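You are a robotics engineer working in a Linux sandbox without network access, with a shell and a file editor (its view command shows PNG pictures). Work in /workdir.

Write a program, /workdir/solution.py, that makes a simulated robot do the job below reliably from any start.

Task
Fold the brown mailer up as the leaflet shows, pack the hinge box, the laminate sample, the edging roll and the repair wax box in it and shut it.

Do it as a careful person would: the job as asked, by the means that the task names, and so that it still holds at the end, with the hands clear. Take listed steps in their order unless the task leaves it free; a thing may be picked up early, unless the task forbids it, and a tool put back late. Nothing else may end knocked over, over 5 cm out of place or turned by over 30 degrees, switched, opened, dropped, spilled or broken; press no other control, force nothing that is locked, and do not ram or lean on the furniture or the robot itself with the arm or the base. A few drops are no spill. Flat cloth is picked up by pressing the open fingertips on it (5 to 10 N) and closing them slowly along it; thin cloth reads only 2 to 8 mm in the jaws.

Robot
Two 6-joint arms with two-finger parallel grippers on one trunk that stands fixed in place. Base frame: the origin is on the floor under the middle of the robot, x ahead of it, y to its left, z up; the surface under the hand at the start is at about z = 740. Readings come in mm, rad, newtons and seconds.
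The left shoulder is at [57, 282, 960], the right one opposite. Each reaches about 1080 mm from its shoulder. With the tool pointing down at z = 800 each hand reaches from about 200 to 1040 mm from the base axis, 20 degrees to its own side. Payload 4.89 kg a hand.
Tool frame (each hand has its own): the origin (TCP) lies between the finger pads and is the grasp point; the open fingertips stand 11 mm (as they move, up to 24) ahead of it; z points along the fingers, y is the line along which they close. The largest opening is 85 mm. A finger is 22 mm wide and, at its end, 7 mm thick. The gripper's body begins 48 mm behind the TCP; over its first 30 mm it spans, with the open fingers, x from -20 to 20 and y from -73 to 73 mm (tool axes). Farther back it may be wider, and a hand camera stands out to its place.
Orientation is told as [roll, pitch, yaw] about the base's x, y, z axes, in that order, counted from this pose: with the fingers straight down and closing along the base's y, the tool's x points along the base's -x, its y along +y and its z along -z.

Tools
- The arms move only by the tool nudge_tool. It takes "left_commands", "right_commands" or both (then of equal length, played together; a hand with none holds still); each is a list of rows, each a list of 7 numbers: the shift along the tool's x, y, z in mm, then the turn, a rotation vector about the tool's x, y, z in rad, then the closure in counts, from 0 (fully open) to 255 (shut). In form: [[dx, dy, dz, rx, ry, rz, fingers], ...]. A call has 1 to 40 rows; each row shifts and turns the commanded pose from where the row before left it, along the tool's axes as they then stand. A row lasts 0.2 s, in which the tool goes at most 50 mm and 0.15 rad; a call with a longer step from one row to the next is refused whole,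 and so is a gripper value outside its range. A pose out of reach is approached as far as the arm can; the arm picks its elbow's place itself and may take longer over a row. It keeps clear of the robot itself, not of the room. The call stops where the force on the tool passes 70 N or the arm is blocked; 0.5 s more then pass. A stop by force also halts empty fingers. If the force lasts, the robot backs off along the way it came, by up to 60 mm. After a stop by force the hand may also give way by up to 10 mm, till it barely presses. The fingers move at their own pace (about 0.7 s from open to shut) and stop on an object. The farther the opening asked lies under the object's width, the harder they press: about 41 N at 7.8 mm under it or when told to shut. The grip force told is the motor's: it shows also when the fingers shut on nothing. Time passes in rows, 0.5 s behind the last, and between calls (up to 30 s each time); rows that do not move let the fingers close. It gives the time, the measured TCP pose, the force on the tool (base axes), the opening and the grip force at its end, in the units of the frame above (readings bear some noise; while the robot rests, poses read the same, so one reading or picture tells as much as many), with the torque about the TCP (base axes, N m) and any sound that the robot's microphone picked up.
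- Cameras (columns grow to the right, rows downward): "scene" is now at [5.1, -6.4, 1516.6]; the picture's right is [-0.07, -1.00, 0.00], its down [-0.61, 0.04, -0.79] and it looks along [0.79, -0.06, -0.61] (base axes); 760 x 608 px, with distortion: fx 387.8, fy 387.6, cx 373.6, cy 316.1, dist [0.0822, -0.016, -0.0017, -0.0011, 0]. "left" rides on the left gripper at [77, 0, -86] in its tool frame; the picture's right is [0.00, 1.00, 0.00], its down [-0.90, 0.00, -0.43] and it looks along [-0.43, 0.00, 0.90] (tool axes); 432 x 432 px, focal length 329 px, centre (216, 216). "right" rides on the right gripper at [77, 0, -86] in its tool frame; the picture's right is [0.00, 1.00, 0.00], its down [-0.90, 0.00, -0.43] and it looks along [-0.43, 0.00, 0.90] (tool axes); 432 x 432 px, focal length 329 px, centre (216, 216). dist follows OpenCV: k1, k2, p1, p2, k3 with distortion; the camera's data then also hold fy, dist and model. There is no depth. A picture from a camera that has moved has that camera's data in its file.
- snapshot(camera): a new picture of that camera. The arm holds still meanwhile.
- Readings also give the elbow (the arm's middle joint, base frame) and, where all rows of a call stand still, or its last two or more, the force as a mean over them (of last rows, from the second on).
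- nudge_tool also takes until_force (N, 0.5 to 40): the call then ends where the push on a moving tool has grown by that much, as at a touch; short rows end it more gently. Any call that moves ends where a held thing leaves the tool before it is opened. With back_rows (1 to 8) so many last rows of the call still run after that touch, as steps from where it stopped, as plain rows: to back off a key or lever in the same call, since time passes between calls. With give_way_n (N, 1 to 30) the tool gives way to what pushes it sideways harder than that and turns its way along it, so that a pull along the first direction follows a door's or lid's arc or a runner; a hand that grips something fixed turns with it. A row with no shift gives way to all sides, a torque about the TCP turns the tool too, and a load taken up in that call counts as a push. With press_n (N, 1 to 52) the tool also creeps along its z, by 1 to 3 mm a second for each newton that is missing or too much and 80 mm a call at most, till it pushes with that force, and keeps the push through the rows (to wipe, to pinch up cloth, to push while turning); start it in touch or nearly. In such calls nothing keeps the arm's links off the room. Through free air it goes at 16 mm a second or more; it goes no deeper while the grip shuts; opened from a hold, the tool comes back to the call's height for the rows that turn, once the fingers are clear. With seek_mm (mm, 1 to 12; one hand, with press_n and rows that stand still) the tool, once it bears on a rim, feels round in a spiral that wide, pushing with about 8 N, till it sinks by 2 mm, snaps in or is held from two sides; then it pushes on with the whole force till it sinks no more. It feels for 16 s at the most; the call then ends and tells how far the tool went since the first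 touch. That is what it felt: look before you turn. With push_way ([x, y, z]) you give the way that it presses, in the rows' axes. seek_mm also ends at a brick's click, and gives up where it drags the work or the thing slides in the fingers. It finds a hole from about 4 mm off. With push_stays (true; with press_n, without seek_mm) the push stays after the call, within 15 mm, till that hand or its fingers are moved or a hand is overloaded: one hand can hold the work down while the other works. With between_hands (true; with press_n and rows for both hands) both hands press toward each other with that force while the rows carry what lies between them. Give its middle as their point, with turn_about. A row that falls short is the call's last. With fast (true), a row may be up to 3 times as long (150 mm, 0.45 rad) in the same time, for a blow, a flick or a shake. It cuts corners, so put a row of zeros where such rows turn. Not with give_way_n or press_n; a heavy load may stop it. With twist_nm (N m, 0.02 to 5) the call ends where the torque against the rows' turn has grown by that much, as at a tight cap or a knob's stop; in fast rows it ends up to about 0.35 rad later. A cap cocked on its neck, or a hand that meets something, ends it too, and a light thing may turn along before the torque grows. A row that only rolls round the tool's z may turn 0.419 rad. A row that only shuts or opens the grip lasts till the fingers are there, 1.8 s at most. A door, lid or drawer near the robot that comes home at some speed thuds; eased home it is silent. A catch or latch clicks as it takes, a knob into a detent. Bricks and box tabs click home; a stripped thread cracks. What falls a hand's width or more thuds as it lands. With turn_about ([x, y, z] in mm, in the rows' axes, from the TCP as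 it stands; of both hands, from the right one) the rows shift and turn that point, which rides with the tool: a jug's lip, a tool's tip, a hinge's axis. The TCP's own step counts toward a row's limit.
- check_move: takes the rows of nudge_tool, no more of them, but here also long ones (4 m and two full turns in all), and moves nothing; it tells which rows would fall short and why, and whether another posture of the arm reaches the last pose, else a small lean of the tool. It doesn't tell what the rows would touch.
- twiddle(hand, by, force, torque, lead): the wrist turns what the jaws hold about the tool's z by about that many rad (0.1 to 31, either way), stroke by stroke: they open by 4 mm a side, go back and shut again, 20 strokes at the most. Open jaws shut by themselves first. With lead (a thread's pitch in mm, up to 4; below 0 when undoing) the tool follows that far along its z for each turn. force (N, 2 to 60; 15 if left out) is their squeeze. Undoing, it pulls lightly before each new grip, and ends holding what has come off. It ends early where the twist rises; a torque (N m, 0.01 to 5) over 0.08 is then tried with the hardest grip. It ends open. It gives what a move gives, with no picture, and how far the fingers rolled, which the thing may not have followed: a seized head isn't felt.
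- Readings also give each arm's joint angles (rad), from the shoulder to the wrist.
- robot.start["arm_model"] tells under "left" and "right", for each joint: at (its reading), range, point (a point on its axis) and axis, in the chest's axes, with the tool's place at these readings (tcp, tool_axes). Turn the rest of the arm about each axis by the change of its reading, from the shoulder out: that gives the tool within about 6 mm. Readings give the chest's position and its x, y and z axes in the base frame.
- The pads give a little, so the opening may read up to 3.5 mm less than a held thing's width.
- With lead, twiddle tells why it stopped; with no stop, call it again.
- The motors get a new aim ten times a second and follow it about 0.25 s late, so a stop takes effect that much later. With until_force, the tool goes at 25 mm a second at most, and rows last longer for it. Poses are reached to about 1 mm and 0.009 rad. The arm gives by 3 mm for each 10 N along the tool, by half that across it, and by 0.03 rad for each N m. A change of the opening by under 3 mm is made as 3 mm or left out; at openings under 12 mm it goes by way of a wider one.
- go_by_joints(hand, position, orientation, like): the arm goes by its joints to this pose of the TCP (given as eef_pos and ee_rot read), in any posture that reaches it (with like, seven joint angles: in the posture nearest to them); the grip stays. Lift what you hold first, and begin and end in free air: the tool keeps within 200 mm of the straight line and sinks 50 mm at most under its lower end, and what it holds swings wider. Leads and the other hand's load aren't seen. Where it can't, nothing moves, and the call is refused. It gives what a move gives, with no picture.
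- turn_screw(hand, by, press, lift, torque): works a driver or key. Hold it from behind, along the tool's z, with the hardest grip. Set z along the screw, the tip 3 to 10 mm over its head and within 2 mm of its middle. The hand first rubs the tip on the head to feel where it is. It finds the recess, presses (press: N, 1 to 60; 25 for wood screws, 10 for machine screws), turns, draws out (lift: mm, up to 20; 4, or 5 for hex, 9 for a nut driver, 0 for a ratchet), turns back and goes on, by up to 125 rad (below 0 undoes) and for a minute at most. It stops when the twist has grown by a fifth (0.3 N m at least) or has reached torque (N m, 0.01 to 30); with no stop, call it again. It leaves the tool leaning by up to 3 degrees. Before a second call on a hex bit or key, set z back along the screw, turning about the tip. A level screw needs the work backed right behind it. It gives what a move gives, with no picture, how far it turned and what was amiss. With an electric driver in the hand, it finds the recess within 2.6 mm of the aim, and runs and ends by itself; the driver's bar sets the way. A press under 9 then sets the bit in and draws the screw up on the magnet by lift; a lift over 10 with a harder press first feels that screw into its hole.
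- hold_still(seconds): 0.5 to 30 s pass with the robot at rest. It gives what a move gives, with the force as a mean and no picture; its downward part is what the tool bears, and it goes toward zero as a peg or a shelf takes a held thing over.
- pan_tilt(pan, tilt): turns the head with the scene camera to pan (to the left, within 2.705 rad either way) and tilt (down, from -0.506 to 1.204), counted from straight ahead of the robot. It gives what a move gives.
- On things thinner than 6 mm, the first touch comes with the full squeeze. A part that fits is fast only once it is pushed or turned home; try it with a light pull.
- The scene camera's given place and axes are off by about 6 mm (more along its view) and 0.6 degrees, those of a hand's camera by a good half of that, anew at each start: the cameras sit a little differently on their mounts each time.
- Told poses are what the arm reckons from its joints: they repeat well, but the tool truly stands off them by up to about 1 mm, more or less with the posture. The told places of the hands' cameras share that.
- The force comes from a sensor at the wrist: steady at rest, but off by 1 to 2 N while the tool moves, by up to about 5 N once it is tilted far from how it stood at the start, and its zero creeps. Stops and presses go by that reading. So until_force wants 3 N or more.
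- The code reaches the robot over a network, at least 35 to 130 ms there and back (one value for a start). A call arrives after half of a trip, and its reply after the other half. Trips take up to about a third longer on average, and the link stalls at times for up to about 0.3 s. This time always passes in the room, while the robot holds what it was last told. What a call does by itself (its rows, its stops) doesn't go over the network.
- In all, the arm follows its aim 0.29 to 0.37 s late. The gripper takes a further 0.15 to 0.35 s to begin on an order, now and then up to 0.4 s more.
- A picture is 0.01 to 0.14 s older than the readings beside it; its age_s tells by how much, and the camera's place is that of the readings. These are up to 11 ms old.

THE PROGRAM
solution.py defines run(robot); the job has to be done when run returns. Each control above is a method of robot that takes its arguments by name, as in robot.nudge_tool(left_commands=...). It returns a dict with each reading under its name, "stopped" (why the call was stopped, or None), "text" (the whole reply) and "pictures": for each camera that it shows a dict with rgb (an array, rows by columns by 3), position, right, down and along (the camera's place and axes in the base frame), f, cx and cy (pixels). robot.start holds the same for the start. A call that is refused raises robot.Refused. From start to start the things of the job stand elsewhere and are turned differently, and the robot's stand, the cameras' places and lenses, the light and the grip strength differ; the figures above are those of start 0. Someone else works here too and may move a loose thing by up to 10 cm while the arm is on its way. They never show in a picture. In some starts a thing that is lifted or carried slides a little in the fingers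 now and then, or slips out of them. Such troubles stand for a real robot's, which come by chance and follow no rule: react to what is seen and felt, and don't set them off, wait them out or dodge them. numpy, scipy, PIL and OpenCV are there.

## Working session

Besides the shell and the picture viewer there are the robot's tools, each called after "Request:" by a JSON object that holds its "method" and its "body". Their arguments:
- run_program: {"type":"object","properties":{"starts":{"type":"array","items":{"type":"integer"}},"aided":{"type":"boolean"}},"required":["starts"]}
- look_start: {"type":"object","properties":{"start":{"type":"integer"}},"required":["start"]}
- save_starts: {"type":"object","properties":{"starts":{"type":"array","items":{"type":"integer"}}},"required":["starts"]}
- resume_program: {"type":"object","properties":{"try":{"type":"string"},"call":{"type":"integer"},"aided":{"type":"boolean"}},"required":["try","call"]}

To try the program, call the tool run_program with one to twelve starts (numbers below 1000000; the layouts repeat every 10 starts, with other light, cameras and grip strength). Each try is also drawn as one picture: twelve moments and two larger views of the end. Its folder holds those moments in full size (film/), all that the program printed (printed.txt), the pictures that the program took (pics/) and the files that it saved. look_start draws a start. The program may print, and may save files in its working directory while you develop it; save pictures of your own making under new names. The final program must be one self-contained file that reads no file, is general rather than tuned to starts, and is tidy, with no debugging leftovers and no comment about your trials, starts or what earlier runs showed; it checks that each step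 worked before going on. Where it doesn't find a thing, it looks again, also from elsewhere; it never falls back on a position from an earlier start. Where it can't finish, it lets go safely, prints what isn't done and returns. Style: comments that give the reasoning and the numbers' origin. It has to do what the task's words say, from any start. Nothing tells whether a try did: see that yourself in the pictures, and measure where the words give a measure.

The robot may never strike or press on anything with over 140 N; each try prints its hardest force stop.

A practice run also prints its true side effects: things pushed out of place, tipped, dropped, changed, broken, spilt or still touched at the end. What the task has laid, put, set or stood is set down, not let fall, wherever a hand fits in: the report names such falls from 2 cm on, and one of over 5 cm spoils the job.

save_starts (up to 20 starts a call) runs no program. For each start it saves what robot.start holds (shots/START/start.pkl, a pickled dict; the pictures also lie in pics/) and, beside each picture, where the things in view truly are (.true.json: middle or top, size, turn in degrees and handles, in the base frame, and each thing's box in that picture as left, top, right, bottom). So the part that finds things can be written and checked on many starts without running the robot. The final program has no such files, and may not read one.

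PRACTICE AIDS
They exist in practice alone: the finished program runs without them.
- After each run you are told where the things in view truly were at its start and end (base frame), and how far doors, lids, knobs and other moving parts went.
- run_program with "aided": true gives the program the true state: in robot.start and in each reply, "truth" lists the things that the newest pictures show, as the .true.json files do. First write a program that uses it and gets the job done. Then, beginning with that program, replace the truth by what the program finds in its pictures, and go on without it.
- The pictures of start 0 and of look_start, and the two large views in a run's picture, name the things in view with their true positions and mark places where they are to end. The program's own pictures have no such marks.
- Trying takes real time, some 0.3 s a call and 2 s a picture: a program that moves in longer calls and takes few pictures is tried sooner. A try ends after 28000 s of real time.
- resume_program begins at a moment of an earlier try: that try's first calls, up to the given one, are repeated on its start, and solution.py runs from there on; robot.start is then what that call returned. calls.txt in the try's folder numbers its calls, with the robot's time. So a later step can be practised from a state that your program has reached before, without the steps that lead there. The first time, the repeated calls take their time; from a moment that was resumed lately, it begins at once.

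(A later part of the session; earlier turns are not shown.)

```bash
cd /workdir && cat src/e_lay.py
```

```text
# ---------------------------------------------------------------- finding and laying out

ROOM = Frame(0, 0, 0)
# Each hand packs one of the large things and one of the small. The wax box is gripped along its
# length (axis 0), so that the gripper's wide body lies along the tray's.
LARGE, SMALL = ('hinge box', 'laminate sample'), (WAX, ROLL)
PACK_AXIS = {**dict.fromkeys(LARGE, 1), **dict.fromkeys(SMALL, 0)}
BLANK_POINTS = np.vstack([rim[::3, 0] for rim in MAILER.rims.values()])
PIVOT = 40 * V      # every point 105 mm from here lies on card, however the blank is turned


def pivot_pose(frame):
    return np.array([*frame.world(PIVOT)[:2], frame.yaw])


def swept(way):
    """Points that the flat blank covers at poses along a way of (pivot x, pivot y, turn)."""
    poses = [a + (b - a) * t for a, b in zip(way, way[1:])
             for t in np.linspace(0, 1, 2 + int(max(norm((b - a)[:2]) / 20, abs(b - a)[2] / 6)))]
    return np.array([Frame(*pose).world(BLANK_POINTS - PIVOT) for pose in poses])


class Bench:
    """What is known of the table and the things on it, and the handling of loose things."""

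    def __init__(self, robot):
        self.robot, self.arms = robot, Arms(robot)
        # Blur moves an edge between card and table 0.75 pixels toward the darker card.
        self.state = {(camera, 'blur'): -0.75 for camera in ('left', 'right', 'scene')}
        self.grey, self.items, self.sides, self.table, self.others = {}, {}, {}, None, None

    @property
    def frame(self):
        return box_frame(self.state)

    @property
    def workplace(self):
        """The front wall overhangs the table, so that a finger can get under it."""
        return Frame(self.table[0] + 40, self.table[1], -90)

    def view(self, s=0):
        camera = SIDE.get(s, 'scene')
        picture = self.robot.snapshot(camera=camera)['pictures'][camera]
        view = View(camera, picture, self.arms.read(s, 'finger_gap') if s else 0)
        if camera not in self.grey:
            self.grey[camera] = table_grey(view)
        return view.balance(self.grey[camera])

    def overview(self, s, apart=290, lean=10):
        middle = self.table[1] if self.table else 0
        return np.array([600, middle - s * apart, 1150]), ori(180, lean, 180), FULL_GAP

    def locate_blank(self):
        """Coarsely in the scene picture, then exactly in those of the hands. Returns the views."""
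        for head in (None, (0, 0.7), (-0.3, 0.8), (0.3, 0.8)):
            self.arms.both({s: [self.overview(s, 340 if head else 290)] for s in SIDE}, rest=1)
            if head:
                self.robot.pan_tilt(pan=head[0], tilt=head[1])
            views = [self.view(s) for s in (0, 1, -1)]
            try:
                table = self.table or find_table(views[0], self.state)
            except Trouble:
                continue
            pose, match = find_blank(views[0], self.state, table)
            state, agree = fit(MAILER, views[1:], {**self.state, **pose},
                               {'x': 20, 'y': 20, 'yaw': 5}, (24, 16, 10, 6, 4, 3))
            if match > 0.55 and agree > 60:
                self.state, self.table = state, table
                return views
        raise Trouble('the flat mailer was not found')

    def measure_edge(self, views):
        edge, middle = self.table
        lines = grid(np.arange(edge + 45, edge - 45, -1.0), middle + np.arange(-500, 500, 8.0))
        self.table = (float(np.mean([grey_end(view, self.state, lines.swapaxes(0, 1))[0]
                                     for view in views])), middle)

    def survey(self):
        scene, *views = self.locate_blank()
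        self.calibrate()
        # The blank, now well placed, shows how the scene camera is off.
        self.state = fit(MAILER, [scene], self.state, camera_spread('scene', 6, 0.6),
                         (10, 6, 3, 2, 2))[0]
        self.table = find_table(scene, self.state)
        self.measure_edge(views)
        for name in sorted(ITEMS, key=lambda name: name != ROLL):
            self.items[name] = self.spot(name, views) or self.search(name)
        for pair in (LARGE, SMALL):
            self.sides.update(zip(sorted(pair, key=lambda name: self.items[name].xy[1]), (1, -1)))
        # Whatever else is brown on the table is the leaflet's pictures.
        points = grid(self.table[0] + np.arange(0, 600, 4), self.table[1] + np.arange(-600, 600, 4))
        pixels = scene.project(points, self.state)
        blank = cv2.dilate(MAILER.mask(scene, self.state), np.ones((13, 13)))
        brown = (sample(scene.warm, pixels) > 0.25) & (sample(blank, pixels) == 0)
        brown = cv2.erode(np.uint8(brown & on_table(points, self.table, 30)), np.ones((3, 3))) > 0
        for item in self.items.values():
            brown &= item.distance(points) > 35
        self.others = cKDTree(np.vstack([points[brown], 9999 * W]))

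    def spot(self, name, views, misfit=5.0, floor=0, sizes=None):
        """The item as these views show it over the table, or None."""
        def allowed(point):
            twin = [item for other, item in self.items.items()
                    if other != name and ITEMS[other][0] == ITEMS[name][0]]
            return on_table(point, self.table, 5) and all(t.distance(point) > 0 for t in twin)

        found = [find_item(view, self.state, name, allowed, floor, sizes) for view in views]
        found = [item for item in found if item and item.misfit < misfit]
        return min(found, key=lambda item: item.misfit, default=None)

    def search(self, name, hands=(1, -1)):
        """Looks for an item from several places high over the table."""
        for apart, lean in ((290, 10), (160, 20), (400, 0)):
            self.arms.both({s: [self.overview(s, apart, lean)] for s in hands}, rest=1)
            item = self.spot(name, [self.view(s) for s in hands])
            if item:
                return item
        item = self.spot(name, [self.view()])
        if not item:
            raise Trouble(f'the {name} was not found')
        return item

    def calibrate(self):
        """A hand camera's offset turns with the hand and the blank does not, so views of the
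        blank from three sides part the two."""
        y = np.clip(self.frame.world(PIVOT)[1], self.table[1] - 60, self.table[1] + 60)
        F, views = Frame(self.workplace.x, y, -90), []
        for u, v, w, camera in ((190, 70, 250, -165), (190, 90, 230, -10), (170, -20, 270, -90)):
            self.arms.both({s: [F.pose((s * u, v, w), ori(az(s, camera)))] for s in SIDE}, rest=2)
            views += [self.view(s) for s in SIDE]
        spread = {'x': 10, 'y': 10, 'yaw': 2,
                  **camera_spread('left', 3, 0.3), **camera_spread('right', 3, 0.3)}
        state, agree = fit(MAILER, views, self.state, spread, (12, 8, 4, 3, 3))
        if agree < 250:
            raise Trouble('the blank is not where it was laid')
        self.state = state

    # ------------------------------------------------------------ loose things

    def grasp(self, s, item, axes, leans, then=None):
        """The most upright grip that the hand reaches: (rotation in the room, width), or None.
        Axis 0 closes along the item's length and axis 1 along its width."""
        rivals = [other for other in self.items.values() if other.name != item.name]
        options = []
        for axis in axes:
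            cameras = (180, 135, 225) if item.round else (
                180 + wrap(item.frame.yaw + 90 * (axis == 0) - 180, 180),)
            for camera, lean, back in itertools.product(cameras, leans, (0, 180)):
                R, width = ori(camera, lean, camera + back), item.size[axis]
                fingers = item.frame.o + np.outer((-1, 1), R[:, 1]) * (width / 2 + 15)
                crowded = any(other.distance(fingers).min() < 14 for other in rivals)
                # The wrist's housing, 300 mm up, stands out 180 mm to the hand's own side; past
                # the table's right end there is 45 mm of room.
                housing = item.xy[1] - 300 * R[1, 2] - 180 * s
                if (lean or not back) and housing > self.table[1] - TABLE_SIZE[1] / 2 - 35:
                    options.append((lean + 60 * crowded + 40 * (width > 75), len(options), R, width))
        # The reach is shortest at the height from which the item is looked at. 10 mm are kept in
        # hand, as a closer look may place it a little farther out.
        stops = [(item.xy + (10, 0), 150), (item.xy, 4)] + ([] if then is None else [(then, 150)])
        for _, _, R, width in sorted(options):
            if self.arms.reaches(s, *[grip_pose(xy, w, R, width) for xy, w in stops]):
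                return R, width
        return None

    def take(self, s, name, choose):
        """Grips an item and lifts it 15 mm. It is looked at from 150 and from 45 mm, since it may
        be moved meanwhile. choose(item) gives the grip; returns it, or None if there is none."""
        arms, height = self.arms, 150
        for go in range(10):
            item = self.items[name]
            grip = choose(item)
            if not grip:
                return None
            R, width = grip
            if height < 150:
                arms.move(s, grip_pose(item.xy, height, R, width), step=30, rest=2)
            else:
                arms.move(s, (*grip_pose(item.xy, height, R, width), FULL_GAP), rest=2)
            seen = self.spot(name, [self.view(s)], 3.0 if go < 4 else 5.0)
            if go >= 4 and height < 150:
                seen = seen or item     # glare can spoil the close look; the high one has to do
            if not seen or norm(seen.xy - item.xy) > 25:
                arms.move(s, grip_pose(item.xy, 150, R, width))
                self.items[name] = seen or self.spot(name, [self.view(s)]) or self.search(name, [s])
                height = 150
                continue
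            self.items[name] = seen
            if height == 150:
                height = 45
                continue
            if not seen.round:
                R = rot(W, wrap(seen.frame.yaw - item.frame.yaw, 180)) @ R
            if self.close_on(s, seen.xy, R, width, 20):
                return grip
            height = 150
        raise Trouble(f'the {name} could not be gripped')

    def close_on(self, s, xy, R, width, play, floor=0):
        """Comes down with the fingers `play` wider than the thing; returns whether it is held."""
        arms, gap = self.arms, min(FULL_GAP, width + play)
        arms.move(s, (*grip_pose(xy, floor + 32, R, width), gap), step=15)
        if not arms.move(s, grip_pose(xy, floor + 5, R, width), step=6, touch=12):
            # 6 mm under its width gives about 25 N: it holds, and spares a light carton.
            arms.move(s, gap=width - 6, rest=2)
            if arms.read(s, 'grip_force') > 8 and abs(arms.read(s, 'finger_gap') - width) < 5:
                arms.carrying = s
                arms.move(s, grip_pose(xy, floor + 20, R, width), step=8)
                return True
            arms.move(s, gap=gap, rest=1)
        arms.lift(s, 90)
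        return False

    def set_down(self, s, xy, R, width, floor=0):
        """Lowers what is held to the height at which it was taken, and lets go."""
        arms = self.arms
        arms.move(s, grip_pose(xy, floor + 27, R, width), step=15)
        arms.move(s, grip_pose(xy, floor + 4, R, width), step=5, rest=1, touch=20)
        arms.carrying = None
        arms.move(s, gap=width + 5, rest=2)
        arms.move(s, grip_pose(xy, floor + 27, R, width), step=8)

    def in_the_way(self, item, covered):
        """Of the blank, or of the hands, which fold within 250 mm to each side of it. An item
        should also lie on the side of the hand that is to pack it, and well within its reach."""
        u, v, _ = self.workplace.local(item.footprint()).T
        return (item.distance(covered).min() < 18 or (self.sides[item.name] * u).min() < 250
                or v.max() > 330)

    def free_place(self, name, covered, items):
        """Beside the workplace, where the item's hand reaches it upright; None if there is none.
        No item reaches more than 46 mm from its middle, and fingers need 30 mm beside it."""
        s, F = self.sides[name], self.workplace
        places = F.world([(s * u, v, 0) for u in range(310, 451, 20) for v in range(20, 290, 20)])
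        room = [cKDTree(covered.reshape(-1, 3)).query(places)[0] - 65,
                self.others.query(places)[0] - 130,
                *[other.distance(places) - 75 for other in items.values() if other.name != name]]
        return min(places[np.min(room, 0) > 0, :2], default=None,
                   key=lambda xy: norm(xy - F.world((s * 310, 90, 0))[:2]))

    def draw_near(self, s, item, xy):
        """A thing that no grip reaches is drawn 90 mm toward xy under the shut fingers. They press
        with about 10 N, and their lean of 40 degrees adds some 160 mm to the reach."""
        arms, way = self.arms, np.append(xy - item.xy, 0) / norm(xy - item.xy)
        R = ori(180, 40, math.degrees(math.atan2(way[1], way[0])))
        arms.move(s, *[(*grip_pose(item.xy, w, R, 0), 0) for w in (150, 100, 30)])
        if arms.move(s, grip_pose(item.xy, 7, R, 0), step=8, touch=4):
            arms.move(s, arms.shifted(s, -6 * W), arms.shifted(s, 90 * way - 6 * W), step=6, rest=1)
            self.items[item.name] = Item(item.name, item.size, *(item.xy + 90 * way[:2]), item.frame.yaw)
        arms.lift(s, 130)

    def bring(self, name, covered):
        xy = self.free_place(name, covered, self.items)
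        if xy is None:
            raise Trouble(f'there is no free place for the {name}')
        for _ in range(5):
            hand = 1 if self.items[name].xy[1] < self.table[1] else -1
            try:
                grip = self.take(hand, name, lambda it: self.grasp(hand, it, (1, 0), (0, 12, 24), xy))
                if not grip:
                    self.draw_near(hand, self.items[name], xy)
                    continue
                R, width = grip
                item = self.items[name]
                # Carried 40 mm up: over the other things, with little way to fall.
                self.arms.move(hand, *[grip_pose(p, 45, R, width) for p in (item.xy, xy)], step=25)
                self.set_down(hand, xy, R, width)
                self.items[name] = Item(name, item.size, *xy, item.frame.yaw)
                self.arms.move(hand, grip_pose(xy, 150, R, width))
                return
            except Slipped:
                self.arms.lift(hand, 110)
                self.items[name] = self.spot(name, [self.view(hand)]) or self.search(name, [hand])
        raise Trouble(f'the {name} could not be brought nearer')

    # ------------------------------------------------------------ laying the blank

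    def plan_way(self):
        """Slides the blank straight to the workplace, or first to a place where it can be turned:
        whichever keeps it off the leaflet, overhangs least and has the fewest things in its way."""
        start, goal = pivot_pose(self.frame), pivot_pose(self.workplace)
        goal[2] = start[2] + wrap(goal[2] - start[2])
        ways = [[start, goal]]
        for x, y in itertools.product((20, 70, 120), (-120, -90, -60, -30, 0)):
            via = goal[:2] + (x, y)
            ways.append([start, np.append(via, start[2]), np.append(via, goal[2]), goal])

        def cost(way):
            points, items, moves = swept(way), dict(self.items), 0
            for name, item in self.items.items():
                if self.in_the_way(item, points):
                    xy = self.free_place(name, points, items)
                    moves += 20 if xy is None else 1
                    items[name] = item if xy is None else Item(name, item.size, *xy, item.frame.yaw)
            # The leaflet's pictures have a white margin of up to 35 mm.
            near = np.maximum(55 - self.others.query(points)[0].min(1), 0).max()
            overhang = max(self.table[0] - points[..., 0].min() - 100, 0)
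            return 30 * near + 6 * overhang + 80 * moves + 60 * len(way)

        return min(ways, key=cost)

    def slide(self, goal):
        """Two shut fingers press on the blank with about 10 N and move it, by 50 degrees at most:
        they grip card better than the table does. Returns whether that was the whole way."""
        start = pivot_pose(self.frame)
        turn = wrap(goal[2] - start[2])
        share = min(1, 50 / max(abs(turn), 1))

        def finger(s, t, w):
            middle = start[:2] + (goal - start)[:2] * share * t
            offset = rot(W, turn * share * (t - 0.5)) @ (-105 * s * V)
            return (*ROOM.pose(np.append(middle, w) + offset, ori(180, 24, 180 + 55 * s)), 0)

        self.arms.both({s: [finger(s, 0, 100), finger(s, 0, 40), finger(s, 0, 12)] for s in SIDE})
        self.arms.both({s: [finger(s, 0, -1)] for s in SIDE}, step=4)
        self.arms.both({s: [finger(s, t / 7, -1) for t in range(8)] for s in SIDE}, step=8)
        self.arms.both({s: [finger(s, 1, 40)] for s in SIDE}, step=10)
        return share == 1

    def lay_out(self):
        way = self.plan_way()
        for _ in range(30):
            start = pivot_pose(self.frame)
            way[0] = np.append(start[:2], way[1][2] + wrap(start[2] - way[1][2]))
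            covered = swept(way)
            blocking = [name for name, item in self.items.items() if self.in_the_way(item, covered)]
            miss = way[1] - way[0]
            if blocking:
                self.bring(blocking[0], covered)
            elif len(way) > 2 and norm(miss[:2]) < 15 and abs(miss[2]) < 8:
                way.pop(1)
                continue
            elif norm(miss[:2]) > 3.5 or abs(miss[2]) > 1.2:
                self.slide(way[1])
            else:
                # Here the cameras see the blank as they will see it while it is folded.
                self.calibrate()
                scene = self.locate_blank()[0]
                self.state = fit(MAILER, [scene], self.state, camera_spread('scene', 4, 0.4),
                                 (4, 2, 2))[0]
                return
            views = self.locate_blank()[1:]
            for name, item in self.items.items():
                self.items[name] = self.spot(name, views) or item
        raise Trouble('the blank could not be laid at the edge of the table')


def camera_spread(camera, shift, turn):
    return {(camera, i): shift if i < 3 else turn for i in range(6)}


def grip_pose(xy, height, R, width):
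    """Fingertips at an opening of `width` about xy, their lowest corner `height` over the table."""
    return ROOM.pose((*xy, height + 11 * abs(R[2, 0])), R, tips(width))
```

```bash
cd /workdir && cat src/g_pack.py src/h_shut.py
```

```text
# ---------------------------------------------------------------- packing
# Inside, the tray measures 190 x 125 mm. The large things go along the back wall and the small ones
# before them. The lid's wings lean in and need 10 mm along the sides; its flap needs 8 mm in front.

FLOOR = 3


def places_for(name, s):
    """Where the gripper's width lets it set a thing down, and where the thing is to end: (u, v)."""
    if name in LARGE:
        u = s * (80 - ITEMS[name][1][0] / 2)
        return (u, 0), (u, 36)
    return ((s * 20, -20), (s * 45, -20)) if name == WAX else ((s * 33, -20),) * 2


class Packer(Tray):
    def __init__(self, robot):
        super().__init__(robot)
        self.holder, self.packed = 0, []

    def hold_rim(self, s, depth):
        """Hand s presses on the outer edge of its side wall, leaning out of the wing's way; the
        other one lets go."""
        arms, F, R = self.arms, self.frame, ori(az(s, 0), 32, az(s, -66))
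        if self.holder != s:
            arms.move(s, F.pose((s * 190, -10, 150), R), F.pose((s * 115, -14, 100), R), gap=0)
            arms.move(s, F.pose((s * 110, -14, 80), R), step=15)
        arms.move(s, F.pose((s * 110, -14, 70), R),
                  F.pose((s * (110 - depth / 20), -14 - depth / 10, 70 - depth), R), step=5)
        if arms.force(s)[2] < 4:
            raise Trouble('the hand does not bear on the side wall')
        if self.holder == -s:
            self.leave_rim()
        self.holder = s

    def leave_rim(self):
        s, self.holder = self.holder, 0
        self.arms.lift(s, 20)
        self.arms.move(s, self.arms.shifted(s, self.frame.R @ (s * 60, -10, 30)))
        self.stand_by(s)

    def beside(self, s, u=270, height=125):
        """On the way between the tray and the table, clear of the lid's wing."""
        R = self.arms.aim[s][1]
        return self.frame.pose((s * u, -12, height), self.frame.R.T @ R, tips(45))

    def placed(self, name, place):
        return Item(name, ITEMS[name][1], *self.frame.world((*place, 0))[:2], self.frame.yaw)

    def inside(self, item):
        u, v, _ = self.frame.local(item.frame.o)
        return abs(u) < 98 and abs(v) < 64

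    def peer(self, s, u, v=5):
        """A picture from over the tray, or from over the table beside it."""
        self.arms.move(s, (*self.frame.pose((u, v, 120), ori(), tips(FULL_GAP)), FULL_GAP), rest=2)
        return self.view(s)

    def shove(self, s, start, end, R, gap):
        """Fingertips on the floor of the tray push a thing to its place."""
        def at(p, w):
            return (*self.frame.pose((*p, w), R, tips(gap)), gap)

        self.arms.move(s, at(start, 90), at(start, 35))
        if not self.arms.move(s, at(start, 11), step=8, touch=10):
            self.arms.move(s, at(end, 11), step=6, rest=1)
            self.arms.move(s, at(0.9 * np.array(end) + 0.1 * np.array(start), 14))
        self.arms.lift(s, 105)

    def drag(self, s, item, xy, yaw):
        """Two fingertips press on a thing with about 10 N and move it: they grip it better than
        what it lies on does. The camera is kept off the lid and the other hand."""
        arms, F, gap = self.arms, self.frame, 26
        turn = 0 if item.round else wrap(yaw - item.frame.yaw, 180)
        camera = F.yaw + az(s, -65)
        if not item.round:
            camera += wrap(item.frame.yaw + turn / 2 + 90 - camera, 180) - turn / 2
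        arms.move(s, *[(*grip_pose(item.xy, w, ori(camera), gap), gap) for w in (120, 92)])
        if arms.move(s, grip_pose(item.xy, 12, ori(camera), gap), step=8, touch=4):
            w = arms.height(s) - 3
            arms.move(s, grip_pose(item.xy, w, ori(camera), gap))
            arms.move(s, grip_pose(xy, w, ori(camera + turn), gap), step=6, rest=1)
        arms.lift(s, 120 - arms.height(s))

    def find_fallen(self, s, name):
        """Looks under the hand, in the tray, beside it and all over. It may lie on any face."""
        a, b, c = ITEMS[name][1]
        sizes = [(a, b, c), (a, c, b), (b, c, a)]
        self.arms.lift(s, max(120 - self.arms.height(s), 10))
        u, v, _ = self.frame.local(self.arms.pose(s)[0])
        for place in ((u, v if abs(u) > 230 else 5), (s * 10, 5), (s * 190, 5), (s * 330, 40)):
            view = self.peer(s, *place)
            item = self.spot(name, [view], 8, 0, sizes)
            if item:
                self.items[name] = self.inside(item) and self.spot(name, [view], 8, FLOOR, sizes) or item
                return
        self.items[name] = self.search(name, [s])

    def free_fallen(self, s, name):
        """One move toward a fallen thing's lying where it can be gripped; False once it does."""
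        F, item = self.frame, self.items[name]
        u, v, _ = F.local(item.footprint()).T
        if self.inside(item):
            goal = self.placed(name, places_for(name, s)[0])
        else:
            goal = Item(name, item.size, *F.world((s * 220, 20, 0))[:2], item.frame.yaw)
        if item.size != ITEMS[name][1]:
            across = item.frame.R[:2, 1]
            self.drag(s, item, item.xy + 32 * across * np.sign(across @ (goal.xy - item.xy)),
                      item.frame.yaw)
        elif (goal.distance(item.footprint()).max() > 7 if self.inside(item) else
              ((abs(u) < 150) & (v < 130)).any()):
            self.drag(s, item, goal.xy, goal.frame.yaw)
        else:
            return False
        self.find_fallen(s, name)
        return True

    def put_in(self, s, name):
        """One go at getting a thing from where it lies to its place; returns whether it is there."""
        arms, F, item = self.arms, self.frame, self.items[name]
        (u, v), end = places_for(name, s)
        xy, R = F.world((u, v, 0))[:2], F.R @ ori(az(s, 0) if name in LARGE else -90)
        width = item.size[PACK_AXIS[name]]
        if self.inside(item):
            Q = R if item.round else rot(W, wrap(item.frame.yaw - F.yaw, 180)) @ R
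            arms.move(s, (*grip_pose(item.xy, 100, Q, width), width + 10))
            if not self.close_on(s, item.xy, Q, width, 10, FLOOR):
                self.find_fallen(s, name)
                return False
        else:
            arms.move(s, self.beside(s))
            if not self.take(s, name, lambda it: self.grasp(s, it, [PACK_AXIS[name]], [0])):
                self.bring(name, F.world(BLANK_POINTS))
                return False
            # It travels just above the other things, and rises only to cross the wall.
            arms.move(s, arms.shifted(s, 18 * W), grip_pose(F.world((s * 230, -5, 0))[:2], 38, R, width),
                      *[grip_pose(F.world((a, -5, 0))[:2], 90, R, width) for a in (s * 175, u)], step=35)
        self.set_down(s, xy, R, width, FLOOR)
        arms.move(s, grip_pose(xy, 90, R, width), step=25)
        if name in LARGE:
            self.shove(s, (u, -38), (u, 0.5), ori(-90, 6, 90), 15)
        elif name == WAX:
            self.shove(s, (-s * 34, v), (-s * 4.5, v), ori(-90, 12, az(s, 0)), 0)
        self.items[name] = self.placed(name, end)
        self.packed.append(name)
        return True

    def arrange(self, s):
        """Checks the things that this hand has packed, and corrects any that lies 5 mm off."""
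        for _ in range(5):
            view = self.peer(s, s * 25)
            for name in (name for name in self.packed if self.sides[name] == s):
                item = self.spot(name, [view], 8, FLOOR)
                if not (item and self.inside(item)):
                    self.packed.remove(name)
                    return
                self.items[name], goal = item, self.placed(name, places_for(name, s)[1])
                if goal.distance(item.footprint()).max() > 5:
                    self.drag(s, item, goal.xy, goal.frame.yaw)
                    break
            else:
                return

    def pack(self, name):
        s = self.sides[name]
        if self.holder != -s:
            self.hold_rim(-s, 10)
        for _ in range(12):
            try:
                if self.free_fallen(s, name) or not self.put_in(s, name):
                    continue
            except Slipped:
                print(f'The {name} slipped out of the fingers.')
            else:
                self.arrange(s)
                if name in self.packed:
                    self.arms.move(s, self.beside(s))
                    return
            self.find_fallen(s, name)
        raise Trouble(f'the {name} could not be put in')


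# ---------------------------------------------------------------- shutting
# The lid turns about the top of the back wall. Its opening is counted from shut (0); left alone
# it stands at about 113 degrees.

LID_HINGE, LID_LENGTH = np.array([0, 64, 64.5]), 124.7


def lid_axes(opening):
    """Along the lid from its hinge, and out of its inner face."""
    return (np.array([0, -cosd(opening), sind(opening)]),
            np.array([0, -sind(opening), -cosd(opening)]))


def wing_fork_way(F, s, opening, angle, gap, turn=None):
    """Fingers astride a wing, coming from above and outside; they lead it by 8 degrees."""
    along, inward = lid_axes(opening)
    turn = angle + 8 * (angle > 0) if turn is None else turn
    out = s * cosd(turn) * U + sind(turn) * inward
    x, z = cosd(55) * out - sind(55) * along, -sind(55) * out - cosd(55) * along
    p = LID_HINGE + 62 * along + s * (92.2 + 24 * cosd(angle)) * U + 24 * sind(angle) * inward
    return (*F.pose(p, np.stack([x, np.cross(z, x), z], 1), tips(gap)), gap)


def wing_push_way(F, s, opening, angle, clear=0.0):
    """Shut fingertips on the outer face of a wing."""
    along, inward = lid_axes(opening)
    R = ori(az(s, lin(angle, (30, 130), (-90, -60))), lin(angle, (30, 130), (50, 35)),
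            az(s, lin(angle, (0, 60, 140), (18, 0, -55))))
    radius, normal = lin(angle, (0, 90), (41, 44)), s * sind(angle) * U - cosd(angle) * inward
    return F.pose(LID_HINGE + lin(angle, (0, 90), (52, 62)) * along
                  + s * (92.2 + radius * cosd(angle)) * U + radius * sind(angle) * inward
                  + normal * (clear + standoff(normal, R)), R)


def flap_way(F, s, opening, angle, gap, lean, radius=22):
    """Fingers astride the flap."""
    p = (LID_HINGE + LID_LENGTH * lid_axes(opening)[0] + radius * lid_axes(opening - angle)[0]
         + s * 40 * U)
    return (*F.pose(p, ori(az(s, 0), lean, -90), tips(gap)), gap)


def lid_way(F, s, opening, clear=0.0):
    """Shut fingertips on the lid's outer face."""
    along, inward = lid_axes(opening)
    R = ori(-90, lin(opening, (50, 110), (0, 12)), az(s, 0))
    return F.pose(LID_HINGE + 108 * along - inward * (clear + standoff(inward, R)) + s * 10 * U, R)


def rear_finger_way(F, s, opening, gap, lean, radius=89):
    """The rear finger of the open hand on the lid."""
    along, inward = lid_axes(opening)
    return (*F.pose(LID_HINGE + radius * along - 1.5 * inward + s * 25 * U,
                    ori(az(s, 0), lean, -90), tips(gap, -s * gap / 2)), gap)


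def tuck_way(F, s, opening, angle):
    """One fingertip on the lid and one on the flap, each 36 mm from the crease between them."""
    (along, inward), (down, inside) = lid_axes(opening), lid_axes(opening - angle)
    crease = LID_HINGE + LID_LENGTH * along + s * 25 * U
    a, b = crease - 36 * along - 1.5 * inward, crease + 36 * down - 1.5 * inside
    gap = norm(a - b)
    return (*F.pose((a + b) / 2, ori(az(s, 0), angle / 2 - opening, -90), tips(gap)), gap)


class Job(Packer):
    @property
    def opening(self):
        return 180 - self.state['back'] - self.state['lid']

    def fold_wing(self, s):
        name = SIDE[s] + ' wing'
        self.hold_rim(-s, 22)
        self.stand_by(s)
        self.look([s, 0])
        if self.state[name] < 25:
            self.turn_wing(s)
        self.push_wing(s)
        self.state.update(back=90, lid=-22)
        self.check_fold(s, name, (-10, 100), 80)

    def turn_wing(self, s):
        """A push from behind would swing the whole lid, so the wing is first turned in the fingers."""
        arms, F = self.arms, self.frame
        p, R, gap = wing_fork_way(F, s, self.opening, 0, 70)
        arms.move(s, (F.pose((s * 230, 20, 170), ori())[0], R, gap), (p - 60 * R[:, 2], R))
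        arms.move(s, (p, R), step=15)
        arms.move(s, *[wing_fork_way(F, s, b, 0, g) for b, g in ((self.opening, 40), (110, 20), (108, 8))],
                  step=10, rest=3)
        arms.move(s, *[wing_fork_way(F, s, 108, a, 8) for a in (10, 20, 35, 50, 65, 80)], step=12)
        arms.move(s, *[wing_fork_way(F, s, 110, a, g, a) for a, g in ((65, 10), (50, 20), (40, 36))],
                  step=15)
        arms.move(s, arms.shifted(s, -60 * arms.aim[s][1][:, 2]), step=20)

    def push_wing(self, s):
        """From the side, right over onto the lid."""
        arms, F = self.arms, self.frame
        p, R = wing_push_way(F, s, 118, 20, 10)
        arms.move(s, (p + F.R @ (s * 60, 0, 30), R, 0))
        arms.move(s, (p, R), step=20)
        arms.move(s, *[wing_push_way(F, s, lin(a, (30, 80, 150), (114, 106, 112)), a)
                       for a in (*range(30, 170, 15), 178)], step=10)
        arms.wait(4)
        arms.move(s, *[wing_push_way(F, s, 112, a) for a in range(160, 50, -20)], step=20)
        arms.move(s, arms.shifted(s, F.R @ (s * 70, -20, 40)))
        self.stand_by(s)

    def fold_flap(self, s):
        """Turned between the fingers by 100 degrees, it stays at about 57."""
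        if self.holder == s:
            self.hold_rim(-s, 22)
            self.look([s, 0])
        arms, F = self.arms, self.frame
        p, R, gap = flap_way(F, s, self.opening, 0, 80, 5)
        arms.move(s, F.pose((s * 200, 0, 250), ori(az(s, -45), 10, -90)), (p + 60 * W, R, gap))
        arms.move(s, (p, R), step=15)
        arms.move(s, *[flap_way(F, s, b, 0, g, 0) for b, g in ((105, 60), (98, 40), (92, 20), (90, 8))],
                  step=10, rest=3)
        angles = (10, 20, 30, 40, 55, 70, 85, 100)
        openings = np.interp(angles, (20, 100), (90, 115))
        arms.move(s, *[flap_way(F, s, b, a, 8, 98 - b + a) for a, b in zip(angles, openings)], step=12)
        arms.wait(3)
        arms.move(s, *[flap_way(F, s, 112, a, g, a - 22) for a, g in ((85, 8), (70, 10), (58, 30))],
                  step=15)
        arms.move(s, flap_way(F, s, 112, 58, 30, 36, 85), step=20)
        arms.move(s, F.pose((s * 200, 0, 230), ori(-90, 20, az(s, 0))), gap=0)
        self.stand_by(s)
        self.state['flap'] = 57
        self.look([s, 0], {'flap': (0, 90), 'lid': (-30, 20)})
        if self.state['flap'] < 40:
            raise Trouble('the flap is not folded')

    def lower_lid(self, s):
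        """Brings the wings down into the tray. One that lands on a wall is felt as a push."""
        arms, F = self.arms, self.frame
        p, R = lid_way(F, s, 122, 8)
        arms.move(s, F.pose((s * 170, 60, 200), F.R.T @ R), (p + F.R @ (s * 130, 0, 0), R), (p, R), gap=0)
        arms.move(s, *[lid_way(F, s, b) for b in (110, 100, 90, 80)], step=10)
        blocked = arms.move(s, *[lid_way(F, s, b) for b in range(70, 20, -10)], step=10, touch=8)
        if not blocked:
            arms.wait(3)
            arms.move(s, *[lid_way(F, s, b) for b in range(40, 90, 10)], step=20)
        arms.lift(s, 70)
        arms.move(s, F.pose((s * 200, 0, 230), ori(-90, 20, az(s, 0))))
        self.stand_by(s)
        self.state['lid'] = 33
        self.look([s, 0], {'lid': (-30, 60), 'flap': (0, 90)})
        if blocked:
            raise Trouble('a wing met a side wall')

    def shut(self, s):
        """Two fingertips close the angle between lid and flap while they bring the flap's edge
        down behind the front wall. Then the rear one presses the lid home."""
        if not self.holder:
            self.hold_rim(-s, 22)
        arms, F = self.arms, self.frame
        p, R, gap = rear_finger_way(F, s, 72, 80, -12, 95)
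        arms.move(s, F.pose((s * 200, 0, 230), ori(az(s, -45))), (p + 50 * W, R, gap))
        arms.move(s, (p, R), rear_finger_way(F, s, 62, 75, -14, 92), rear_finger_way(F, s, 52, 70, -16),
                  step=12)
        arms.move(s, *[tuck_way(F, s, *a) for a in ((46, 68), (42, 78), (38, 92), (34, 106), (31, 114),
                                                    (26, 116), (20, 113))], step=6)
        # The flap's edge is only 7 mm down behind the wall: it goes deeper before the fingers open.
        arms.move(s, rear_finger_way(F, s, 15, 42, 22), step=6)
        arms.move(s, rear_finger_way(F, s, 14, 60, 15), rear_finger_way(F, s, 14, 84, 10), step=10)
        # The lid sinks between the side walls, right beside the holding fingers: they leave first.
        self.leave_rim()
        arms.move(s, *[rear_finger_way(F, s, b, 84, 5) for b in (10, 5, 0, -3)], step=5)
        arms.wait(4)
        blocked = arms.force(s)[2] > 12
        arms.move(s, arms.shifted(s, 60 * W), step=10)
        # Only from low at the side does a lid that stands ajar change the mailer's outline.
        arms.move(s, (*F.pose((s * 170, 0, 150), ori(az(s, 0), 45, az(s, 0))), FULL_GAP), rest=1)
        self.state['flap'] = 90
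        self.check_fold(s, 'lid', (-30, 90), 86)
        if blocked:
            raise Trouble('the lid met something')
        self.stand_by(s)

    def let_go(self):
        """Sets down whatever is held, frees the fingers and takes both hands up."""
        arms = self.arms
        # The hand that holds the mailer down has shut fingers, and goes last.
        for s in sorted(SIDE, key=lambda s: -arms.read(s, 'finger_gap')):
            with contextlib.suppress(Trouble, self.robot.Refused):
                gap = arms.read(s, 'finger_gap')
                if s == arms.carrying:
                    arms.carrying = None
                    arms.move(s, arms.shifted(s, -arms.height(s) * W), step=6, touch=8)
                    arms.move(s, gap=gap + 8, rest=2)
                elif gap > 4:
                    arms.move(s, gap=max(gap, 70), rest=2)
                arms.lift(s, max(180 - arms.height(s), 10))

    def steps(self):
        """What is to be done, in the leaflet's order. The back wall goes up with the right hand
        under the lid; then the hands take turns, each on its own side."""
        def packing(turn, pair):
            return lambda: self.pack(next(name for name in pair
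                                          if self.sides[name] == turn * self.sides[WAX]))

        def fold(*args):
            return lambda: self.insist(*args)

        def close(step):
            # The open lid is at the end of the reach, so the nearer arm works on it.
            return lambda: self.insist(1 if self.table[1] < -25 else -1, step)

        return [
            ('find the mailer and the things', self.survey),
            ('lay the blank at the edge of the table', self.lay_out),
            ('raise the back wall', self.raise_back_wall),
            ('hold the base with the left hand', lambda: self.hold_flat(-1)),
            ('raise the front wall', fold(1, self.fold_front_wall)),
            ('fold the right back ear', fold(1, self.fold_ear, 1)),
            ('fold the right front ear', fold(1, self.fold_ear, -1)),
            ('hold the base with the right hand', lambda: self.change_hands(1)),
            ('fold the left back ear', fold(-1, self.fold_ear, 1)),
            ('fold the left front ear', fold(-1, self.fold_ear, -1)),
            ('set the long walls upright', fold(-1, self.square_walls)),
            ('lock the left side wall', lambda: self.lock_side(-1, False)),
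            ('hold the tray with the left hand', lambda: self.change_hands(-1)),
            ('bend the right wing out of the way', lambda: self.bend_wing_back(1)),
            ('lock the right side wall', lambda: self.lock_side(1, True)),
            ('pack the first thing', packing(1, LARGE)),
            ('pack the second thing', packing(1, SMALL)),
            ('pack the third thing', packing(-1, LARGE)),
            ('pack the fourth thing', packing(-1, SMALL)),
            ('fold the right wing', fold(1, self.fold_wing)),
            ('fold the left wing', fold(-1, self.fold_wing)),
            ('fold the tuck flap', close(self.fold_flap)),
            ('lower the lid', close(self.lower_lid)),
            ('tuck the flap in and shut the lid', close(self.shut)),
        ]
```

```bash
cd /workdir && ./mk final && cp solution.py keep/final_v4.py && diff keep/final_v3.py solution.py; grep -n "open(\|truth\|imwrite\|pickle" solution.py
```

```text
323a324,337
> def card_evidence(view, state):
>     """1 where the view shows card and -1 where it shows table or floor; the arms, black and blue,
>     count for neither. Log(red / green) is about 0.19 for card and 0.05 to 0.14 for the brownish
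>     floor, by the light. So the two are parted halfway between what they show in this view."""
>     inside = MAILER.mask(view, state) > 0
>     brown = (view.free > 0) & (view.warm > 0.1) & (view.light > -1.3)
>     card, floor = (np.median(np.append(view.red[brown & part], usual))
>                    for part, usual in ((inside, 0.19), (~inside, 0.06)))
>     half = np.clip((card - floor) / 2, 0.025, 0.06)
>     # The nearer the two colours, the more of the shaded card passes for floor: it then counts less.
>     level = np.clip((view.red - card + half) / (0.7 * half), np.where(brown, -half / 0.07, -1), 1)
>     return level * view.free * ((view.light > -1) | (level > 0)) * (view.warm > -0.2)
> 
> 
326,331c340,341
<     mailer covers most card and least else. The arms, black and blue, count for neither."""
<     evidence = []
<     for view in views:
<         # Log(red / green) is over 0.15 for the card and under 0.11 for the brownish floor.
<         card = np.clip((view.red - 0.125) / 0.04, -1, 1)
<         evidence.append(card * view.free * ((view.light > -1) | (card > 0)) * (view.warm > -0.2))
---
>     mailer covers most card and least else."""
>     evidence = [card_evidence(view, state) for view in views]
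```

Request:
{"method": "run_program", "body": {"starts": [60,70,71,72,74,75,76,77,78,79,83]}}

```text
start 60: the program ran to its end; ended at 776 s after 416 calls; force stops 1, the hardest at 105 N; side effects: none; picture: runs/068_start60/film.png
truly, at the start (base frame, mm): brown mailer middle [732.0, -31.0, 741.0], turned -113.0 degrees; hinge box middle [770.0, 417.0, 749.0], turned -20.0 degrees; brown mailer inside top [736.0, -32.0, 743.0], turned -113.0 degrees; laminate sample middle [858.0, -321.0, 749.0], turned 146.0 degrees; edging roll middle [678.0, -456.0, 749.0], turned -45.0 degrees; repair wax box middle [623.0, 159.0, 748.0], turned -150.0 degrees; brown mailer left front ear middle [696.0, 124.0, 741.0], turned to -0.0 degrees (shut 90.0, open 0.0); brown mailer left inner wall middle [813.0, 157.0, 741.0], turned to 0.0 degrees (shut 90.0, open 0.0); brown mailer left wall top middle [799.0, 125.0, 741.0], turned to 0.0 degrees (shut 90.0, open 0.0); brown mailer left outer wall middle [785.0, 93.0, 741.0], turned to 0.0 degrees (shut 90.0, open 0.0); brown mailer front wall middle [645.0, 7.0, 741.0], turned to 0.0 degrees (shut 90.0, open 0.0); brown mailer right inner wall middle [651.0, -218.0, 741.0], turned to 0.0 degrees (shut 90.0, open 0.0); brown mailer left back ear middle [869.0, 50.0, 741.0], turned to 0.0 degrees (shut 90.0, open 0.0); brown mailer right wall top middle [665.0, -187.0, 741.0], turned to 0.0 degrees (shut 90.0, open 0.0); brown mailer right front ear middle [595.0, -112.0, 741.0], turned to -0.0 degrees (shut 90.0, open 0.0); brown mailer right outer wall middle [679.0, -155.0, 741.0], turned to 0.0 degrees (shut 90.0, open 0.0)
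truly, at the end (base frame, mm): brown mailer middle [658.0, -26.0, 741.0], turned -89.0 degrees; hinge box middle [693.0, 14.0, 752.0], turned -89.0 degrees; brown mailer inside top [662.0, -26.0, 743.0], turned -89.0 degrees; laminate sample middle [694.0, -70.0, 752.0], turned -89.0 degrees; edging roll middle [639.0, -60.0, 752.0], turned -44.0 degrees; repair wax box middle [639.0, 20.0, 751.0], turned -88.0 degrees; brown mailer left wall top middle [657.0, 74.0, 804.0], turned to 92.7 degrees (shut 90.0, open 0.0); brown mailer right wall top middle [659.0, -126.0, 804.0], turned to 91.7 degrees (shut 90.0, open 0.0); brown mailer left outer wall middle [657.0, 78.0, 773.0], turned to 89.6 degrees (shut 90.0, open 0.0); brown mailer right outer wall middle [659.0, -129.0, 773.0], turned to 89.6 degrees (shut 90.0, open 0.0); brown mailer left lid wing middle [657.0, 66.0, 779.0], turned to 90.8 degrees (shut 90.0, open 0.0); brown mailer left inner wall middle [657.0, 71.0, 773.0], turned to 86.6 degrees (shut 90.0, open 0.0); brown mailer right lid wing middle [660.0, -117.0, 779.0], turned to 92.5 degrees (shut 90.0, open 0.0); brown mailer right inner wall middle [659.0, -122.0, 773.0], turned to 87.7 degrees (shut 90.0, open 0.0); brown mailer lid middle [659.0, -26.0, 802.0], turned to 91.5 degrees (shut 90.0, open 0.0); brown mailer front wall middle [594.0, -27.0, 773.0], turned to 89.7 degrees (shut 90.0, open 0.0)
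truly, parts that move: brown mailer left front ear turns from 90 (shut) to 0 (open) degrees: -0 at the start, -78.9 to 158.8 on the way, 89.6 at the end; brown mailer left inner wall turns from 90 (shut) to 0 (open) degrees: 0 at the start, 0 to 114.2 on the way, 86.6 at the end; brown mailer left wall top turns from 90 (shut) to 0 (open) degrees: 0 at the start, 0 to 94.1 on the way, 92.7 at the end; brown mailer left outer wall turns from 90 (shut) to 0 (open) degrees: 0 at the start, 0 to 90.4 on the way, 89.6 at the end; brown mailer front wall turns from 90 (shut) to 0 (open) degrees: 0 at the start, -2 to 161.7 on the way, 89.7 at the end; brown mailer right inner wall turns from 90 (shut) to 0 (open) degrees: 0 at the start, 0 to 105.9 on the way, 87.7 at the end; brown mailer left back ear turns from 90 (shut) to 0 (open) degrees: 0 at the start, -78.9 to 158.2 on the way, 89.6 at the end; brown mailer right wall top turns from 90 (shut) to 0 (open) degrees: 0 at the start, 0 to 94 on the way, 91.7 at the end
The mailer is folded, packed and shut.

start 70: the program ran to its end; ended at 751 s after 415 calls; force stops 0; side effects: none; picture: runs/068_start70/film.png
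truly, at the start (base frame, mm): brown mailer middle [732.0, -31.0, 741.0], turned -113.0 degrees; hinge box middle [770.0, 417.0, 749.0], turned -20.0 degrees; brown mailer inside top [736.0, -32.0, 743.0], turned -113.0 degrees; laminate sample middle [858.0, -321.0, 749.0], turned 146.0 degrees; edging roll middle [678.0, -456.0, 749.0], turned -45.0 degrees; repair wax box middle [623.0, 159.0, 748.0], turned -150.0 degrees; brown mailer left front ear middle [696.0, 124.0, 741.0], turned to -0.0 degrees (shut 90.0, open 0.0); brown mailer right inner wall middle [651.0, -218.0, 741.0], turned to 0.0 degrees (shut 90.0, open 0.0); brown mailer right wall top middle [665.0, -187.0, 741.0], turned to 0.0 degrees (shut 90.0, open 0.0); brown mailer left inner wall middle [813.0, 157.0, 741.0], turned to 0.0 degrees (shut 90.0, open 0.0); brown mailer left wall top middle [799.0, 125.0, 741.0], turned to 0.0 degrees (shut 90.0, open 0.0); brown mailer right outer wall middle [679.0, -155.0, 741.0], turned to 0.0 degrees (shut 90.0, open 0.0); brown mailer left outer wall middle [785.0, 93.0, 741.0], turned to 0.0 degrees (shut 90.0, open 0.0); brown mailer right back ear middle [768.0, -186.0, 741.0], turned to 0.0 degrees (shut 90.0, open 0.0); brown mailer right front ear middle [595.0, -112.0, 741.0], turned to -0.0 degrees (shut 90.0, open 0.0); brown mailer front wall middle [645.0, 7.0, 741.0], turned to 0.0 degrees (shut 90.0, open 0.0)
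truly, at the end (base frame, mm): brown mailer middle [650.0, -31.0, 741.0], turned -89.0 degrees; hinge box middle [684.0, 9.0, 752.0], turned -89.0 degrees; brown mailer inside top [654.0, -30.0, 743.0], turned -89.0 degrees; laminate sample middle [686.0, -73.0, 752.0], turned -88.0 degrees; edging roll middle [629.0, -64.0, 752.0], turned -44.0 degrees; repair wax box middle [628.0, 16.0, 751.0], turned -88.0 degrees; brown mailer left wall top middle [648.0, 70.0, 804.0], turned to 91.6 degrees (shut 90.0, open 0.0); brown mailer right wall top middle [652.0, -131.0, 804.0], turned to 92.1 degrees (shut 90.0, open 0.0); brown mailer left outer wall middle [648.0, 73.0, 773.0], turned to 89.6 degrees (shut 90.0, open 0.0); brown mailer right outer wall middle [652.0, -134.0, 773.0], turned to 89.6 degrees (shut 90.0, open 0.0); brown mailer left lid wing middle [648.0, 60.0, 779.0], turned to 93.0 degrees (shut 90.0, open 0.0); brown mailer left inner wall middle [648.0, 66.0, 773.0], turned to 87.8 degrees (shut 90.0, open 0.0); brown mailer right lid wing middle [652.0, -121.0, 779.0], turned to 92.7 degrees (shut 90.0, open 0.0); brown mailer right inner wall middle [652.0, -127.0, 773.0], turned to 87.3 degrees (shut 90.0, open 0.0); brown mailer lid middle [650.0, -31.0, 802.0], turned to 91.2 degrees (shut 90.0, open 0.0); brown mailer tuck flap middle [589.0, -32.0, 772.0], turned to 88.4 degrees (shut 90.0, open 0.0)
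truly, parts that move: brown mailer left front ear turns from 90 (shut) to 0 (open) degrees: -0 at the start, -78.9 to 159.1 on the way, 89.6 at the end; brown mailer right inner wall turns from 90 (shut) to 0 (open) degrees: 0 at the start, 0 to 109.4 on the way, 87.3 at the end; brown mailer right wall top turns from 90 (shut) to 0 (open) degrees: 0 at the start, 0 to 94 on the way, 92.1 at the end; brown mailer left inner wall turns from 90 (shut) to 0 (open) degrees: 0 at the start, 0 to 111.4 on the way, 87.8 at the end; brown mailer left wall top turns from 90 (shut) to 0 (open) degrees: 0 at the start, 0 to 93.9 on the way, 91.6 at the end; brown mailer right outer wall turns from 90 (shut) to 0 (open) degrees: 0 at the start, 0 to 90.4 on the way, 89.6 at the end; brown mailer left outer wall turns from 90 (shut) to 0 (open) degrees: 0 at the start, 0 to 90.5 on the way, 89.6 at the end; brown mailer right back ear turns from 90 (shut) to 0 (open) degrees: 0 at the start, -78.9 to 158.9 on the way, 89.6 at the end
The mailer is folded, packed and shut.

start 71: the program ran to its end; ended at 767 s after 429 calls; force stops 0; side effects: none; picture: runs/068_start71/film.png
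truly, at the start (base frame, mm): brown mailer middle [753.0, -91.0, 741.0], turned -112.0 degrees; hinge box middle [892.0, 211.0, 749.0], turned 38.0 degrees; brown mailer inside top [757.0, -93.0, 743.0], turned -112.0 degrees; laminate sample middle [969.0, -405.0, 749.0], turned -93.0 degrees; edging roll middle [825.0, -462.0, 749.0], turned -170.0 degrees; repair wax box middle [750.0, 348.0, 748.0], turned 64.0 degrees; brown mailer right inner wall middle [678.0, -281.0, 741.0], turned to 0.0 degrees (shut 90.0, open 0.0); brown mailer right wall top middle [690.0, -249.0, 741.0], turned to 0.0 degrees (shut 90.0, open 0.0); brown mailer right outer wall middle [703.0, -217.0, 741.0], turned to 0.0 degrees (shut 90.0, open 0.0); brown mailer right back ear middle [793.0, -246.0, 741.0], turned to 0.0 degrees (shut 90.0, open 0.0); brown mailer right front ear middle [618.0, -176.0, 741.0], turned to -0.0 degrees (shut 90.0, open 0.0); brown mailer left front ear middle [714.0, 63.0, 741.0], turned to -0.0 degrees (shut 90.0, open 0.0); brown mailer right lid wing middle [888.0, -270.0, 741.0], turned to 0.0 degrees (shut 90.0, open 0.0); brown mailer front wall middle [665.0, -56.0, 741.0], turned to 0.0 degrees (shut 90.0, open 0.0); brown mailer back wall middle [842.0, -127.0, 741.0], turned to -0.0 degrees (shut 90.0, open 0.0); brown mailer left wall top middle [817.0, 66.0, 741.0], turned to 0.0 degrees (shut 90.0, open 0.0)
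truly, at the end (base frame, mm): brown mailer middle [703.0, -77.0, 741.0], turned -91.0 degrees; hinge box middle [739.0, -38.0, 752.0], turned -91.0 degrees; brown mailer inside top [707.0, -77.0, 743.0], turned -91.0 degrees; laminate sample middle [738.0, -124.0, 752.0], turned -91.0 degrees; edging roll middle [682.0, -108.0, 752.0], turned -170.0 degrees; repair wax box middle [683.0, -29.0, 751.0], turned 89.0 degrees; brown mailer right wall top middle [701.0, -177.0, 804.0], turned to 91.5 degrees (shut 90.0, open 0.0); brown mailer left wall top middle [705.0, 23.0, 804.0], turned to 92.3 degrees (shut 90.0, open 0.0); brown mailer right outer wall middle [701.0, -180.0, 773.0], turned to 89.6 degrees (shut 90.0, open 0.0); brown mailer left outer wall middle [705.0, 27.0, 773.0], turned to 89.6 degrees (shut 90.0, open 0.0); brown mailer right lid wing middle [702.0, -168.0, 779.0], turned to 93.3 degrees (shut 90.0, open 0.0); brown mailer right inner wall middle [701.0, -173.0, 773.0], turned to 87.8 degrees (shut 90.0, open 0.0); brown mailer left lid wing middle [705.0, 14.0, 779.0], turned to 91.7 degrees (shut 90.0, open 0.0); brown mailer left inner wall middle [705.0, 19.0, 773.0], turned to 87.1 degrees (shut 90.0, open 0.0); brown mailer lid middle [704.0, -77.0, 802.0], turned to 91.5 degrees (shut 90.0, open 0.0); brown mailer tuck flap middle [642.0, -76.0, 772.0], turned to 88.1 degrees (shut 90.0, open 0.0)
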